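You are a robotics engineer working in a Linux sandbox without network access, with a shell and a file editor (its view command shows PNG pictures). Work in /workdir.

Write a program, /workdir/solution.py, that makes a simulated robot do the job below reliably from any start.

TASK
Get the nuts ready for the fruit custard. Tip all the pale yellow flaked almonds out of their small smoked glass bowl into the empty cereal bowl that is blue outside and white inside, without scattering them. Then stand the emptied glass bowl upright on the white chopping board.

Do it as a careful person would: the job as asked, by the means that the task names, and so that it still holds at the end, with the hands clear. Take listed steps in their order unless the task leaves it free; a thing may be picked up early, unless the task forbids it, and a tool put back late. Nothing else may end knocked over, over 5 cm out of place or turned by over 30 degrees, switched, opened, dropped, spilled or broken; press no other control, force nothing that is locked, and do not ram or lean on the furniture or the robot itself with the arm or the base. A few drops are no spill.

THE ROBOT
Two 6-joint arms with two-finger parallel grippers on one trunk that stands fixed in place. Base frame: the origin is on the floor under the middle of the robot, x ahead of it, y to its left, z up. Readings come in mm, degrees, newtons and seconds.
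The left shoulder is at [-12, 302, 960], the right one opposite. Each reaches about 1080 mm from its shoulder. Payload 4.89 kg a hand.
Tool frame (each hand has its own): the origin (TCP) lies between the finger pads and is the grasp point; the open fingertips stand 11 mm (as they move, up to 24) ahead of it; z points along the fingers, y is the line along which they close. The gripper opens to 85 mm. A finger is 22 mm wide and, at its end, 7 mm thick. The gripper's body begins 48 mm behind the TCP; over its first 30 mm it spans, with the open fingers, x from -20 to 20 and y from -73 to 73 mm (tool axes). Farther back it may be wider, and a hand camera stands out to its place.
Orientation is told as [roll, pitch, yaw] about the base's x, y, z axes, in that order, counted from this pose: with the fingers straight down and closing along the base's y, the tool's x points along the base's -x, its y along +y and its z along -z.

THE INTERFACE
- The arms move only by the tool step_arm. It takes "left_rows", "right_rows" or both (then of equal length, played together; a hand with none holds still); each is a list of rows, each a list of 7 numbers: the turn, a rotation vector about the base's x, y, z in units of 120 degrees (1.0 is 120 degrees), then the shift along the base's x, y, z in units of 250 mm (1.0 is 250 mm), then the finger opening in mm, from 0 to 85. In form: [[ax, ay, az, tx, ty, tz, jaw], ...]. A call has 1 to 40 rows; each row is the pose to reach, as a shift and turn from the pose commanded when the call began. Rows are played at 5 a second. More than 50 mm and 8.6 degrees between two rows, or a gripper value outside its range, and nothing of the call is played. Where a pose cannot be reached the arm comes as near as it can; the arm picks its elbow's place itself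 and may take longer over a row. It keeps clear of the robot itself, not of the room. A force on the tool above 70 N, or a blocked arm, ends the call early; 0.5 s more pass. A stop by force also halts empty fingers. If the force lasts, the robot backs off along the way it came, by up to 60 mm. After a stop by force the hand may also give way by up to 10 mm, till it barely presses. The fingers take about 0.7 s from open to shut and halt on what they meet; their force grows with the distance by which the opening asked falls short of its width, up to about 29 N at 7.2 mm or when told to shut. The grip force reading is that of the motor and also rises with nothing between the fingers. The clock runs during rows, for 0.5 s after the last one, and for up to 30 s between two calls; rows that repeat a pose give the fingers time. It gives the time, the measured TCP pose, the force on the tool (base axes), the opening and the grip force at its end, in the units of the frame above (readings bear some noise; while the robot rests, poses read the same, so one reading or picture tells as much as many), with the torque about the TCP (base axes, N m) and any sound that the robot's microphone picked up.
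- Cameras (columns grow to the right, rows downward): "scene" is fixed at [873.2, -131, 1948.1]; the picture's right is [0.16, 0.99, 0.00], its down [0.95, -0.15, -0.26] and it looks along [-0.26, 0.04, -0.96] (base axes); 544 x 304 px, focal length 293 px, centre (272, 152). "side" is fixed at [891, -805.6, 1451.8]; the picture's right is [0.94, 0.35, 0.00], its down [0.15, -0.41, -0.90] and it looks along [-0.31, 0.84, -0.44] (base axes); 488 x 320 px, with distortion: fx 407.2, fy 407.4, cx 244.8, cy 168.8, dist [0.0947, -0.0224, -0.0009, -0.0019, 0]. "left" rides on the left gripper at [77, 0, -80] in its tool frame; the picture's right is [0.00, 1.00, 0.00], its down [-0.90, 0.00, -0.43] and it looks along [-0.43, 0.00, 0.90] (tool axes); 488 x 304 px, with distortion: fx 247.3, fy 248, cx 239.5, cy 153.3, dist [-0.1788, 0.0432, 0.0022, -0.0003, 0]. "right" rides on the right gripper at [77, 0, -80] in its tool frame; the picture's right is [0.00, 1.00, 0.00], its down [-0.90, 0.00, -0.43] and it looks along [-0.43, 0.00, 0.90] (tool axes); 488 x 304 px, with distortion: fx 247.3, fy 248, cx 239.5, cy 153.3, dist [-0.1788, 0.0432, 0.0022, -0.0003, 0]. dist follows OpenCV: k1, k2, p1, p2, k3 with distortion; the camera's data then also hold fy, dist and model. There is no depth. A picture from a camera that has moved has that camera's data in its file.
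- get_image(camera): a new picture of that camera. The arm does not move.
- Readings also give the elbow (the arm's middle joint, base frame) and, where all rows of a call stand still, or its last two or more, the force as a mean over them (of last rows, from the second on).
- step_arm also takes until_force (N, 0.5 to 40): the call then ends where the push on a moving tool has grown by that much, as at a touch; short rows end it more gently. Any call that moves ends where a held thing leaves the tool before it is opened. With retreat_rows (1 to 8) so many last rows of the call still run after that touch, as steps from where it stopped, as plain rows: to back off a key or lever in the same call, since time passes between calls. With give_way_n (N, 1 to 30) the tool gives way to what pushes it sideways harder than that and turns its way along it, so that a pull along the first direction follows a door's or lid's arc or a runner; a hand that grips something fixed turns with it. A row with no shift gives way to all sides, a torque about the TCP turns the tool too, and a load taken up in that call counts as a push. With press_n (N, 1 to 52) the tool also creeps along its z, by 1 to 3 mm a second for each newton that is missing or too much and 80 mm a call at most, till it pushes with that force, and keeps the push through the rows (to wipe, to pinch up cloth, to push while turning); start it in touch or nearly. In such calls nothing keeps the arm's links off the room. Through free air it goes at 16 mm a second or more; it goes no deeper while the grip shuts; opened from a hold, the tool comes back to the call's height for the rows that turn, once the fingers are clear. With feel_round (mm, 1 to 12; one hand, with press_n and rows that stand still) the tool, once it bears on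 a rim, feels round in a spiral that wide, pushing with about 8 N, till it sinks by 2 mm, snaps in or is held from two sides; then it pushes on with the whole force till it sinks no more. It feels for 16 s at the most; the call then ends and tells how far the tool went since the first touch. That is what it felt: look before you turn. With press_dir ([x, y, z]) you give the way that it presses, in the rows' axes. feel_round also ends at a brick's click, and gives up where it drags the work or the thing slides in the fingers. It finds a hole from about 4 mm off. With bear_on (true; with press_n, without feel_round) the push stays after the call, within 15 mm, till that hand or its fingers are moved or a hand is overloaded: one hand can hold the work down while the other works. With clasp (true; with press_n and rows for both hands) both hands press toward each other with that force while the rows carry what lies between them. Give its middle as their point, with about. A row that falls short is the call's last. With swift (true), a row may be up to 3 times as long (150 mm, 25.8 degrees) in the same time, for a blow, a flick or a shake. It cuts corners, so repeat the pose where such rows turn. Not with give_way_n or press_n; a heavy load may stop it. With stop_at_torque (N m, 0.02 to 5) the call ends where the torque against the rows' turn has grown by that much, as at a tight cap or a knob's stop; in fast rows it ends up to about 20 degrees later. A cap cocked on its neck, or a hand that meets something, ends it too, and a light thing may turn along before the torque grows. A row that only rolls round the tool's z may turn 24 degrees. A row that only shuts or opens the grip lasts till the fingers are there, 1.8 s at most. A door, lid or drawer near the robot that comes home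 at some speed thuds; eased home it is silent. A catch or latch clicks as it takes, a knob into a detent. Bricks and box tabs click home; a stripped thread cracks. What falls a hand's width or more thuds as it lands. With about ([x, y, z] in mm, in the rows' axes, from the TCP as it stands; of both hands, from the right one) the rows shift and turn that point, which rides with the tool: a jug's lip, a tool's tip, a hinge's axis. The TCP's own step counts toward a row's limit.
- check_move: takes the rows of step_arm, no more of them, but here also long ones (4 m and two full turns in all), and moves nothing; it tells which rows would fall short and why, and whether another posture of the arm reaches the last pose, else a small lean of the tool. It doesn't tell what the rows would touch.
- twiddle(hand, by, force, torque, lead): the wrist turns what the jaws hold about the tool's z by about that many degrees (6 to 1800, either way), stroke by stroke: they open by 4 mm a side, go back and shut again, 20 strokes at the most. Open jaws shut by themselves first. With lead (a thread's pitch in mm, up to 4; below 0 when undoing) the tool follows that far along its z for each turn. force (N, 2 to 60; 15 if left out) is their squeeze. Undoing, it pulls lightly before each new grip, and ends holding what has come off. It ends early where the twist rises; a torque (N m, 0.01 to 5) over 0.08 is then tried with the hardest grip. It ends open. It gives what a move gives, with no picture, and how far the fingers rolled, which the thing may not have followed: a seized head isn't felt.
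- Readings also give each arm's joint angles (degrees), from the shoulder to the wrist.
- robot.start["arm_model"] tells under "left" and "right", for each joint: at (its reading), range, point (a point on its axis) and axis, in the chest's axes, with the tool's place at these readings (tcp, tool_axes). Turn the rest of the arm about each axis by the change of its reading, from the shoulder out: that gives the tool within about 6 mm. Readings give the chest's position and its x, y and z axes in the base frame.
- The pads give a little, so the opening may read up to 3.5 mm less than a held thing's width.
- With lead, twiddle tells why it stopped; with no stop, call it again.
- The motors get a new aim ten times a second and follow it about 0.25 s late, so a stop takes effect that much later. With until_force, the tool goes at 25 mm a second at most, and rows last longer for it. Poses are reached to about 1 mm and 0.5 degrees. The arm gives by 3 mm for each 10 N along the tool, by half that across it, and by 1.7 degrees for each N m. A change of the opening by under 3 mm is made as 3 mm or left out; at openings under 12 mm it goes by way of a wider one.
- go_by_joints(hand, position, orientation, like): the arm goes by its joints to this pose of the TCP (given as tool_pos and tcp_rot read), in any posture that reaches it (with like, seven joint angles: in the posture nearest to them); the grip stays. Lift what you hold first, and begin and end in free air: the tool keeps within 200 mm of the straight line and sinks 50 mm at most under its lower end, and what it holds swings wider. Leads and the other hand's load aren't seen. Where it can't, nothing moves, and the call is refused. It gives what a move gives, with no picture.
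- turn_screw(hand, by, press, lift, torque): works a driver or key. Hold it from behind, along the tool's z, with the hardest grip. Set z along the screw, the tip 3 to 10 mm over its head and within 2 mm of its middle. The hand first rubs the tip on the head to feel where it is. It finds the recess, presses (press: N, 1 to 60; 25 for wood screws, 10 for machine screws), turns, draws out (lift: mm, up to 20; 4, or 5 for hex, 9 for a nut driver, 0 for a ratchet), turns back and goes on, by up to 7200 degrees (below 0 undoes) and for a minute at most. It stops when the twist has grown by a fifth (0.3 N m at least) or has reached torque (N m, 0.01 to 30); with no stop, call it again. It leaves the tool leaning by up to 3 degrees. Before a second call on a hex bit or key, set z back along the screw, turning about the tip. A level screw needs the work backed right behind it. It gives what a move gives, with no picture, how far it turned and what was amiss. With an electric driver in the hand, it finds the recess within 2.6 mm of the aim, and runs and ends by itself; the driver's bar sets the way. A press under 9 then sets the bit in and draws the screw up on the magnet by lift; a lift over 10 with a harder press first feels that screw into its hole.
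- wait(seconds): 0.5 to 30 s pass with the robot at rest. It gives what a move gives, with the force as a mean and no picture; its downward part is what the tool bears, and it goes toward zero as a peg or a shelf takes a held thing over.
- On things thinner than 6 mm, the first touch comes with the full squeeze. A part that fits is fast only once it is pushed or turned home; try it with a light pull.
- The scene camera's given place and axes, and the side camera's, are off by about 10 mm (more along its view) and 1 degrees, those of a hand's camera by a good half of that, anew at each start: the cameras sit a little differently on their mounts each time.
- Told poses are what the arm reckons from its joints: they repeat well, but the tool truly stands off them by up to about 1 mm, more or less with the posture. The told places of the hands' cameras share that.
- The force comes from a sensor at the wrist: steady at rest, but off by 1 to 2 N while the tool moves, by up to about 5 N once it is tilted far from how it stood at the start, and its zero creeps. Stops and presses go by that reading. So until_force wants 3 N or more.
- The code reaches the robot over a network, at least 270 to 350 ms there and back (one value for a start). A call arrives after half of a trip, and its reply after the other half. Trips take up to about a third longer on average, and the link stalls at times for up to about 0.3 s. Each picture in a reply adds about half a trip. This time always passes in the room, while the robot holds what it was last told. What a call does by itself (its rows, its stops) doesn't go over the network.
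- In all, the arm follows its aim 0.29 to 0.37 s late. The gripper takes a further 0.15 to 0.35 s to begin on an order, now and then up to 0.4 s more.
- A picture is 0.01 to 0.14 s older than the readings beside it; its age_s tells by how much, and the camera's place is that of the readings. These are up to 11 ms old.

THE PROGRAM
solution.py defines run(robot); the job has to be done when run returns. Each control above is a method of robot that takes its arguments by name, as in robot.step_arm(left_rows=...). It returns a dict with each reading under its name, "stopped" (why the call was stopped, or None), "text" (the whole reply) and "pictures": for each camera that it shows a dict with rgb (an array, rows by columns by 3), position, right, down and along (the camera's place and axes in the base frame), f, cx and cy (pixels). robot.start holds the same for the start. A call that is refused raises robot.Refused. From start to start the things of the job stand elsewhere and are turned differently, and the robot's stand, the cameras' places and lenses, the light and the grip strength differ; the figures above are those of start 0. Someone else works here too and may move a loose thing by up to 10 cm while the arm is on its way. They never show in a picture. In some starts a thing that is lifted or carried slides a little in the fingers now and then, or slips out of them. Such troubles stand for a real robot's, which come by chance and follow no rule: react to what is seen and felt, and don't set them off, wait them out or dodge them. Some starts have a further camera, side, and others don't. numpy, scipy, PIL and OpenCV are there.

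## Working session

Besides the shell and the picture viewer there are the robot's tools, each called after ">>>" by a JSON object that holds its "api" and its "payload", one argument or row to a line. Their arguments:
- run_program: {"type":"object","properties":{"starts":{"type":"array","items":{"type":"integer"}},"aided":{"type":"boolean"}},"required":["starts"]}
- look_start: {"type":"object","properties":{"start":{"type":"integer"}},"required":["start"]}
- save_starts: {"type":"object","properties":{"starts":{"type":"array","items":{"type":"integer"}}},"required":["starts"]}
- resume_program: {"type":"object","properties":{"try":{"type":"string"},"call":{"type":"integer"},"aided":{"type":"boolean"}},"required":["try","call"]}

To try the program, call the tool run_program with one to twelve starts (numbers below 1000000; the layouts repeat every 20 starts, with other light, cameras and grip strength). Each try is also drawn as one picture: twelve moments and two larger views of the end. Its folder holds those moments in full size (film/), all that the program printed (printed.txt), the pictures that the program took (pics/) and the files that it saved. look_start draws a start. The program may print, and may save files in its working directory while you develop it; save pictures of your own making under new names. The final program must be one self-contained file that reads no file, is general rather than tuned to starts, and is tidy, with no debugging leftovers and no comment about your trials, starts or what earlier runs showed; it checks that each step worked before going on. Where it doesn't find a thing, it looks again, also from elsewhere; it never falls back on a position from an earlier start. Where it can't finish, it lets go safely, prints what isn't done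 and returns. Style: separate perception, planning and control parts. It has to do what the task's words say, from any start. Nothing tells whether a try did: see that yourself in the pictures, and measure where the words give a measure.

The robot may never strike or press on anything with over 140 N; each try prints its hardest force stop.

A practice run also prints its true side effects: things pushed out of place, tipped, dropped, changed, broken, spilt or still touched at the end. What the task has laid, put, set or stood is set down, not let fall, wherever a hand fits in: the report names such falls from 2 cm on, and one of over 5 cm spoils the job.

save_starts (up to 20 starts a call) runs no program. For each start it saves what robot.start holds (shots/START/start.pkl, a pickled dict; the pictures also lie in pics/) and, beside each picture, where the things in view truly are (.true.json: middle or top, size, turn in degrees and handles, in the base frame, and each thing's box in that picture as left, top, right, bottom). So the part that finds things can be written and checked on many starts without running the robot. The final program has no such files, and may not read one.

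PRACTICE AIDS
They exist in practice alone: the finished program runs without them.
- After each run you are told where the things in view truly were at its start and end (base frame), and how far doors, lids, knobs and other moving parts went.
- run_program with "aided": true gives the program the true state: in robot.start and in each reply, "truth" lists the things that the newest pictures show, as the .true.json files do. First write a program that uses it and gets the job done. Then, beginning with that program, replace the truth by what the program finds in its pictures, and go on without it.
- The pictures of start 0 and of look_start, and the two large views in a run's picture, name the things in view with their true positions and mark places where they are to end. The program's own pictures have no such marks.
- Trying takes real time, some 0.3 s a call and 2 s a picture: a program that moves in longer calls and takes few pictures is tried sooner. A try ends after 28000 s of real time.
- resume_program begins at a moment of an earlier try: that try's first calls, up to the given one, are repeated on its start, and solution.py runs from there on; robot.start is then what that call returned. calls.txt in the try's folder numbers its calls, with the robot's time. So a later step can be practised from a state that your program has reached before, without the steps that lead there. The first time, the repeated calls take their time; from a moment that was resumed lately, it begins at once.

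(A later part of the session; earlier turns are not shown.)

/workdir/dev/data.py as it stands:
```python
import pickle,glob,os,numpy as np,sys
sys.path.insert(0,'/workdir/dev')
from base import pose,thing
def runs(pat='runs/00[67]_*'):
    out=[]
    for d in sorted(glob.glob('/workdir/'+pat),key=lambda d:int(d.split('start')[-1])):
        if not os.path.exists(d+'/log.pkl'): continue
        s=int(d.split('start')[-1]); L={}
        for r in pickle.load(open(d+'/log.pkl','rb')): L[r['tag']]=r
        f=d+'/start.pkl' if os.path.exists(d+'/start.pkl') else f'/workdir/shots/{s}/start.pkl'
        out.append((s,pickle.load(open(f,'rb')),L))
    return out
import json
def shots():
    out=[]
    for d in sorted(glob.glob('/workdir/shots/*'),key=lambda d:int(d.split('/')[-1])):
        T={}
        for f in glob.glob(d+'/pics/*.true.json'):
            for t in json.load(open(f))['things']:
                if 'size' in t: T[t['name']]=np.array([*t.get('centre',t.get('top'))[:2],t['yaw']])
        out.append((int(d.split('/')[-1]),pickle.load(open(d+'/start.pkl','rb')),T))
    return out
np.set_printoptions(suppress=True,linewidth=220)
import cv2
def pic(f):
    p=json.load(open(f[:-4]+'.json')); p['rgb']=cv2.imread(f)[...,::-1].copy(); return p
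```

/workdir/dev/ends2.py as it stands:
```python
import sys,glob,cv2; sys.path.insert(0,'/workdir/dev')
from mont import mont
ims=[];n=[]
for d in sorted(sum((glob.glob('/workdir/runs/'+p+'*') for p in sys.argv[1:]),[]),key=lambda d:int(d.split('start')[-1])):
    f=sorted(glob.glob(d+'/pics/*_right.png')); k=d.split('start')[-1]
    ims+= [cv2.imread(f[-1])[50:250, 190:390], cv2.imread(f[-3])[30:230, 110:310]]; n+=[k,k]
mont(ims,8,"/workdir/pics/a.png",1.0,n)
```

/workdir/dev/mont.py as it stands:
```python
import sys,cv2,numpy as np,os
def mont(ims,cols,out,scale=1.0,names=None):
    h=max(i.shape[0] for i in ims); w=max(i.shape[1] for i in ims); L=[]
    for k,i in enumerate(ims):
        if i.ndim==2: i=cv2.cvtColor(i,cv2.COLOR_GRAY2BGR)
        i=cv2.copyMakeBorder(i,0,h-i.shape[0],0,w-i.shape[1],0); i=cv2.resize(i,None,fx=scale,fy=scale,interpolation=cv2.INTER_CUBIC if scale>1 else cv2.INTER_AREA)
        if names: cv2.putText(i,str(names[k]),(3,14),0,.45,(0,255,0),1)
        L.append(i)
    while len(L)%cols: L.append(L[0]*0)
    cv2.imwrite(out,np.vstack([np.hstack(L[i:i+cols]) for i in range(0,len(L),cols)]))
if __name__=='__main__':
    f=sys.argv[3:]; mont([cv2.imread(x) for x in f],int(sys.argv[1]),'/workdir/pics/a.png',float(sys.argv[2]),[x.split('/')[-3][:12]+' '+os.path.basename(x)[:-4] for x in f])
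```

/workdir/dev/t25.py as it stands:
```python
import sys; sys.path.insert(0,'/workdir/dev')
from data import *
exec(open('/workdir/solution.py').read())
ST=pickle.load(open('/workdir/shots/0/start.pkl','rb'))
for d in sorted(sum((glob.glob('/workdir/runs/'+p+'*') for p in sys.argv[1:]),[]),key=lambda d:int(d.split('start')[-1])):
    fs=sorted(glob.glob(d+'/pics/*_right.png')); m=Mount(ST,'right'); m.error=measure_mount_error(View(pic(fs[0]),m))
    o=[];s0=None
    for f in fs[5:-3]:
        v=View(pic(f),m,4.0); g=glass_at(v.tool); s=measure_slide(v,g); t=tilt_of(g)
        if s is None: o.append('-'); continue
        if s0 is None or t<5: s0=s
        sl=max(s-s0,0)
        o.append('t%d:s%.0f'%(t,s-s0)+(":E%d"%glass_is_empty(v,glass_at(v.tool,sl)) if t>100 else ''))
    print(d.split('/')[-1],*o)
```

View /workdir/pics/a.png

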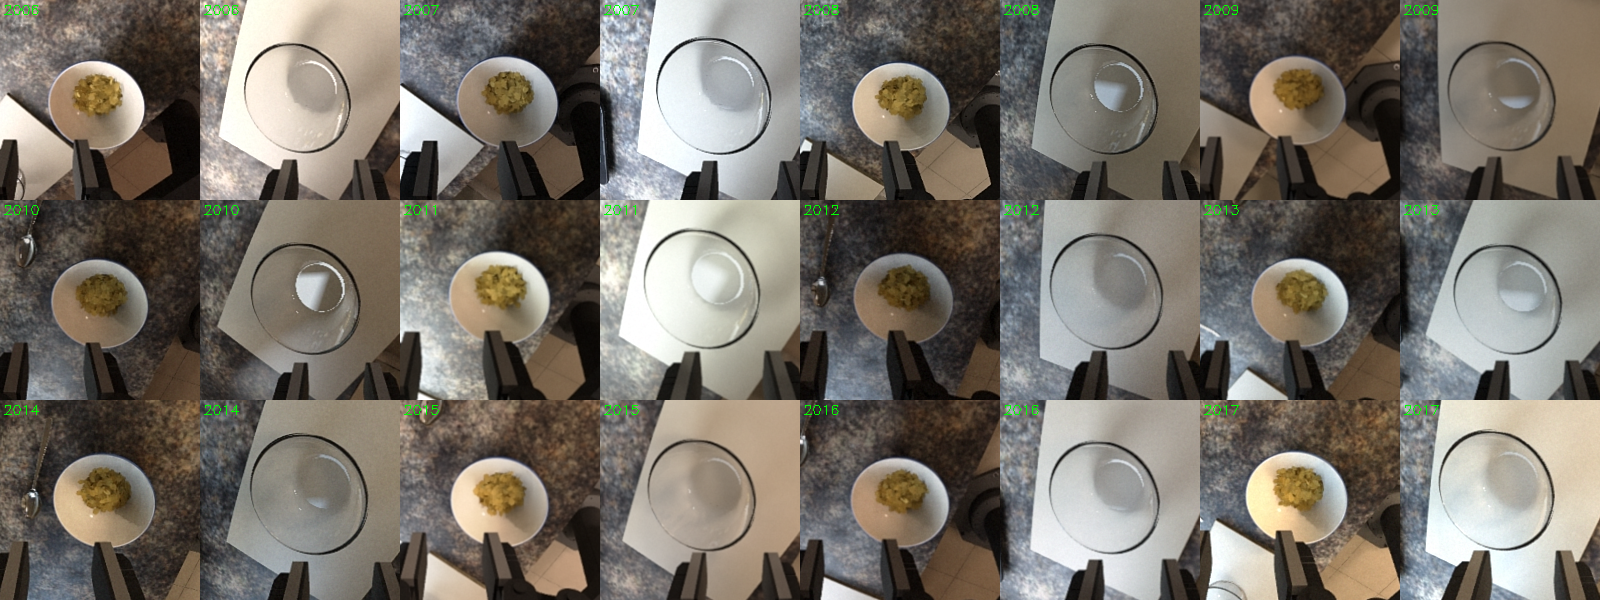

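>>> {"api": "run_program", "payload": {
  "starts": [2018,2019,31020,31021,31022,31023,31024,31025]
}}

```text
start 2018: the program ran to its end; ended at 92 s after 28 calls; force stops 0; side effects: none; picture: runs/034_start2018/film.png
truly, at the start (base frame, mm): smoked glass bowl middle [839.0, -109.0, 926.0], turned -90.0 degrees; cereal bowl middle [528.0, -259.0, 934.0], turned 134.0 degrees; chopping board top [509.0, 63.0, 912.0], turned 98.0 degrees; chopping board middle [509.0, 63.0, 906.0], turned 98.0 degrees
truly, at the end (base frame, mm): smoked glass bowl middle [510.0, 69.0, 938.0], turned -90.0 degrees; cereal bowl middle [528.0, -259.0, 934.0], turned 134.0 degrees; chopping board top [509.0, 63.0, 912.0], turned 98.0 degrees; spoon middle [682.0, -365.0, 909.0], turned 85.0 degrees; fluted glass bowl middle [809.0, -344.0, 928.0], turned -90.0 degrees; saffron box lid middle [847.0, -199.0, 930.0], turned -92.0 degrees; fluted glass bowl middle [850.0, -475.0, 928.0], turned -83.0 degrees; apple middle [880.0, -253.0, 944.0], turned -90.0 degrees; saffron box middle [846.0, -198.0, 925.0], turned -92.0 degrees
truly, parts that move: top counter drawer slides from 0 (shut) to 475 (open) mm: 0 at the start, 0 to 0 on the way, 0 at the end; kitchen scale tare button slides from 0 (shut) to 2 (open) mm: -0 at the start, -0 to -0 on the way, -0 at the end
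Done: the almonds are in the cereal bowl and the glass bowl stands on the board.

start 2019: the program ran to its end; ended at 91 s after 28 calls; force stops 0; side effects: none; picture: runs/034_start2019/film.png
truly, at the start (base frame, mm): smoked glass bowl middle [889.0, -158.0, 926.0], turned -90.0 degrees; cereal bowl middle [565.0, -308.0, 934.0], turned 102.0 degrees; chopping board top [554.0, 179.0, 912.0], turned 114.0 degrees; chopping board middle [554.0, 179.0, 906.0], turned 114.0 degrees
truly, at the end (base frame, mm): smoked glass bowl middle [549.0, 188.0, 938.0], turned -89.0 degrees; cereal bowl middle [565.0, -308.0, 934.0], turned 102.0 degrees; chopping board top [554.0, 179.0, 912.0], turned 114.0 degrees; spoon middle [732.0, -415.0, 909.0], turned 85.0 degrees; fluted glass bowl middle [859.0, -393.0, 928.0], turned -90.0 degrees
truly, parts that move: top counter drawer slides from 0 (shut) to 475 (open) mm: 0 at the start, 0 to 0 on the way, 0 at the end; kitchen scale tare button slides from 0 (shut) to 2 (open) mm: -0 at the start, -0 to -0 on the way, -0 at the end
Done: the almonds are in the cereal bowl and the glass bowl stands on the board.

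start 31020: the program ran to its end; ended at 88 s after 28 calls; force stops 0; side effects: none; picture: runs/034_start31020/film.png
truly, at the start (base frame, mm): smoked glass bowl middle [939.0, -108.0, 926.0], turned -90.0 degrees; cereal bowl middle [573.0, -250.0, 934.0], turned 153.0 degrees; chopping board top [587.0, 99.0, 912.0], turned -79.0 degrees; chopping board middle [587.0, 99.0, 906.0], turned -79.0 degrees
truly, at the end (base frame, mm): smoked glass bowl middle [586.0, 100.0, 938.0], turned -91.0 degrees; cereal bowl middle [573.0, -250.0, 934.0], turned 153.0 degrees; chopping board top [587.0, 99.0, 912.0], turned -79.0 degrees; spoon middle [782.0, -365.0, 909.0], turned 85.0 degrees; fluted glass bowl middle [909.0, -343.0, 928.0], turned -90.0 degrees
truly, parts that move: top counter drawer slides from 0 (shut) to 475 (open) mm: 0 at the start, 0 to 0 on the way, 0 at the end; kitchen scale tare button slides from 0 (shut) to 2 (open) mm: -0 at the start, -0 to -0 on the way, -0 at the end
Done: the almonds are in the cereal bowl and the glass bowl stands on the board.

start 31021: the program ran to its end; ended at 89 s after 28 calls; force stops 0; side effects: none; picture: runs/034_start31021/film.png
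truly, at the start (base frame, mm): smoked glass bowl middle [889.0, -159.0, 926.0], turned -90.0 degrees; cereal bowl middle [552.0, -189.0, 934.0], turned -75.0 degrees; chopping board top [545.0, 97.0, 912.0], turned -105.0 degrees; chopping board middle [545.0, 97.0, 906.0], turned -105.0 degrees; kitchen scale tare button middle [758.0, 189.0, 919.0], slid to -0.0 (shut 0.0, open 2.0); lid middle [888.0, 68.0, 1139.0], turned -24.0 degrees
truly, at the end (base frame, mm): smoked glass bowl middle [551.0, 91.0, 938.0], turned -93.0 degrees; cereal bowl middle [552.0, -189.0, 934.0], turned -75.0 degrees; chopping board top [545.0, 97.0, 912.0], turned -105.0 degrees; spoon middle [732.0, -415.0, 909.0], turned 85.0 degrees; fluted glass bowl middle [859.0, -394.0, 928.0], turned -90.0 degrees; teaspoon middle [768.0, -65.0, 907.0], turned -10.0 degrees; saffron box lid middle [897.0, -249.0, 930.0], turned -92.0 degrees; saffron box middle [896.0, -248.0, 925.0], turned -92.0 degrees
truly, parts that move: kitchen scale tare button slides from 0 (shut) to 2 (open) mm: -0 at the start, -0 to -0 on the way, -0 at the end; top counter drawer slides from 0 (shut) to 475 (open) mm: 0 at the start, 0 to 0 on the way, 0 at the end
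Done: the almonds are in the cereal bowl and the glass bowl stands on the board.

start 31022: the program ran to its end; ended at 91 s after 28 calls; force stops 0; side effects: none; picture: runs/034_start31022/film.png
truly, at the start (base frame, mm): smoked glass bowl middle [839.0, -109.0, 926.0], turned -90.0 degrees; cereal bowl middle [457.0, -213.0, 934.0], turned 160.0 degrees; chopping board top [499.0, 96.0, 912.0], turned 78.0 degrees; chopping board middle [499.0, 96.0, 906.0], turned 78.0 degrees
truly, at the end (base frame, mm): smoked glass bowl middle [499.0, 104.0, 938.0], turned -86.0 degrees; cereal bowl middle [457.0, -213.0, 934.0], turned 160.0 degrees; chopping board top [499.0, 96.0, 912.0], turned 78.0 degrees; spoon middle [682.0, -365.0, 909.0], turned 85.0 degrees; fluted glass bowl middle [809.0, -344.0, 928.0], turned -90.0 degrees
truly, parts that move: top counter drawer slides from 0 (shut) to 475 (open) mm: 0 at the start, 0 to 0 on the way, 0 at the end; kitchen scale tare button slides from 0 (shut) to 2 (open) mm: -0 at the start, -0 to -0 on the way, -0 at the end
Done: the almonds are in the cereal bowl and the glass bowl stands on the board.

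start 31023: the program ran to its end; ended at 93 s after 29 calls; force stops 0; side effects: none; picture: runs/034_start31023/film.png
truly, at the start (base frame, mm): smoked glass bowl middle [889.0, -108.0, 926.0], turned -90.0 degrees; cereal bowl middle [575.0, -307.0, 934.0], turned 137.0 degrees; chopping board top [540.0, 35.0, 912.0], turned -78.0 degrees; chopping board middle [540.0, 35.0, 906.0], turned -78.0 degrees
truly, at the end (base frame, mm): smoked glass bowl middle [539.0, 35.0, 938.0], turned -97.0 degrees; cereal bowl middle [575.0, -307.0, 934.0], turned 137.0 degrees; chopping board top [540.0, 35.0, 912.0], turned -79.0 degrees; spoon middle [732.0, -365.0, 909.0], turned 85.0 degrees; fluted glass bowl middle [859.0, -343.0, 928.0], turned -90.0 degrees; fluted glass bowl middle [900.0, -475.0, 928.0], turned -83.0 degrees
truly, parts that move: top counter drawer slides from 0 (shut) to 475 (open) mm: 0 at the start, 0 to 0 on the way, 0 at the end; kitchen scale tare button slides from 0 (shut) to 2 (open) mm: -0 at the start, -0 to -0 on the way, -0 at the end
Done: the almonds are in the cereal bowl and the glass bowl stands on the board.

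start 31024: the program ran to its end; ended at 90 s after 28 calls; force stops 0; side effects: none; picture: runs/034_start31024/film.png
truly, at the start (base frame, mm): smoked glass bowl middle [889.0, -159.0, 926.0], turned -90.0 degrees; cereal bowl middle [589.0, -342.0, 934.0], turned -6.0 degrees; chopping board top [562.0, 186.0, 912.0], turned -70.0 degrees; chopping board middle [562.0, 186.0, 906.0], turned -70.0 degrees; spoon middle [732.0, -415.0, 909.0], turned 85.0 degrees
truly, at the end (base frame, mm): smoked glass bowl middle [564.0, 191.0, 938.0], turned -82.0 degrees; cereal bowl middle [589.0, -342.0, 934.0], turned -6.0 degrees; chopping board top [562.0, 186.0, 912.0], turned -70.0 degrees; spoon middle [732.0, -415.0, 909.0], turned 85.0 degrees; fluted glass bowl middle [859.0, -394.0, 928.0], turned -90.0 degrees; fluted glass bowl middle [900.0, -525.0, 928.0], turned -83.0 degrees
truly, parts that move: top counter drawer slides from 0 (shut) to 475 (open) mm: 0 at the start, 0 to 0 on the way, 0 at the end; kitchen scale tare button slides from 0 (shut) to 2 (open) mm: -0 at the start, -0 to -0 on the way, -0 at the end
Done: the almonds are in the cereal bowl and the glass bowl stands on the board.

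start 31025: the program ran to its end; ended at 89 s after 28 calls; force stops 0; side effects: none; picture: runs/034_start31025/film.png
truly, at the start (base frame, mm): smoked glass bowl middle [889.0, -109.0, 926.0], turned -90.0 degrees; cereal bowl middle [545.0, -237.0, 934.0], turned -132.0 degrees; chopping board top [533.0, 242.0, 912.0], turned 100.0 degrees; chopping board middle [533.0, 242.0, 906.0], turned 100.0 degrees
truly, at the end (base frame, mm): smoked glass bowl middle [532.0, 243.0, 938.0], turned -84.0 degrees; cereal bowl middle [545.0, -237.0, 934.0], turned -132.0 degrees; chopping board top [533.0, 242.0, 912.0], turned 100.0 degrees; spoon middle [732.0, -365.0, 909.0], turned 85.0 degrees; fluted glass bowl middle [859.0, -344.0, 928.0], turned -90.0 degrees; chopping board middle [533.0, 242.0, 906.0], turned 100.0 degrees
truly, parts that move: top counter drawer slides from 0 (shut) to 475 (open) mm: 0 at the start, 0 to 0 on the way, 0 at the end; kitchen scale tare button slides from 0 (shut) to 2 (open) mm: -0 at the start, -0 to -0 on the way, -0 at the end
Done: the almonds are in the cereal bowl and the glass bowl stands on the board.
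```

```bash
cd /workdir && python3 dev/t25.py 034; python3 dev/ends2.py 034; md5sum solution.py; grep -nEi "open\(|truth|_log|trial|debug|imwrite|start[0-9]" solution.py; tail -14 solution.py
```

```text
034_start2018 t0:s0 t25:s-1 t123:s-2:E1
034_start2019 t0:s0 t24:s1 t124:s2:E1
034_start31020 t0:s0 t25:s-2 t124:s-2:E1
034_start31021 t0:s0 t24:s-1 t124:s-1:E1
034_start31022 t0:s0 t25:s-1 t124:s-2:E1
034_start31023 t0:s0 t25:s-1 t124:s-2:E1
034_start31024 t0:s0 t25:s-1 t123:s-2:E1
034_start31025 t0:s0 t25:s-0 t123:s4:E1
aace3adf391132b3eb0df34b088bc2d2  solution.py
226:        trials = best + np.array(list(itertools.product(*ranges)))
227:        scores = np.concatenate([score(trials[k:k + 500]) for k in range(0, len(trials), 500)])
228:        best, spans, steps = trials[scores.argmax()], np.minimum(spans, steps), steps / 2
        except (Trouble, self.robot.Refused) as trouble:
            print(f"Could not clear the hand: {trouble}.")


def run(robot):
    job = Job(robot)
    try:
        job.do()
    except (Trouble, robot.Refused) as trouble:
        print(f"Stopped: {trouble}.")
        job.give_up()
    undone = job.undone()
    print("Not done: " + "; ".join(undone) + "." if undone else
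          "Done: the almonds are in the cereal bowl and the glass bowl stands on the board.")
```

View /workdir/pics/a.png

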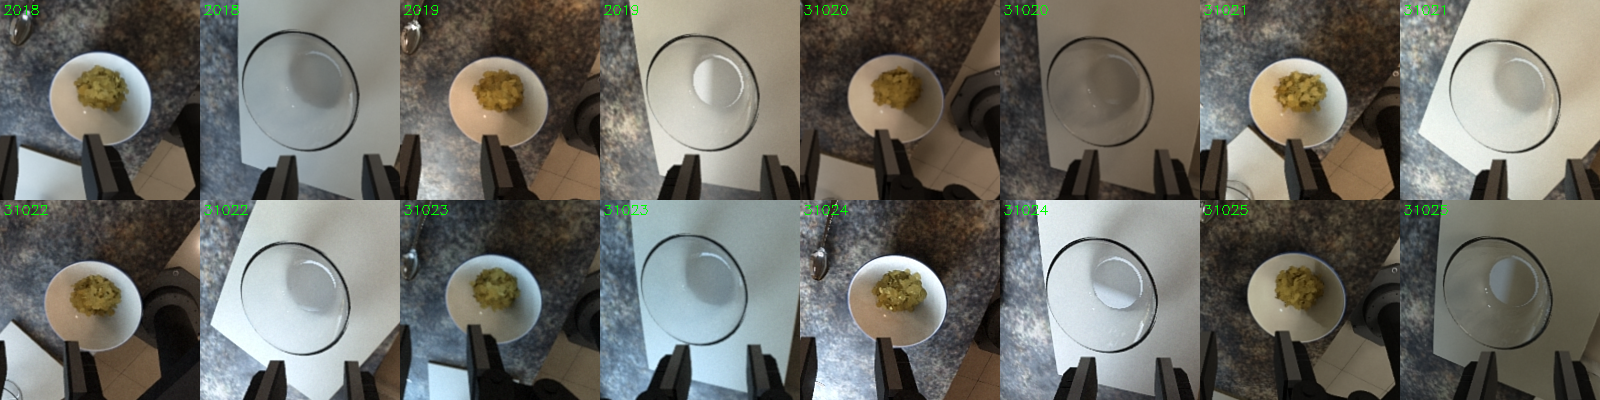

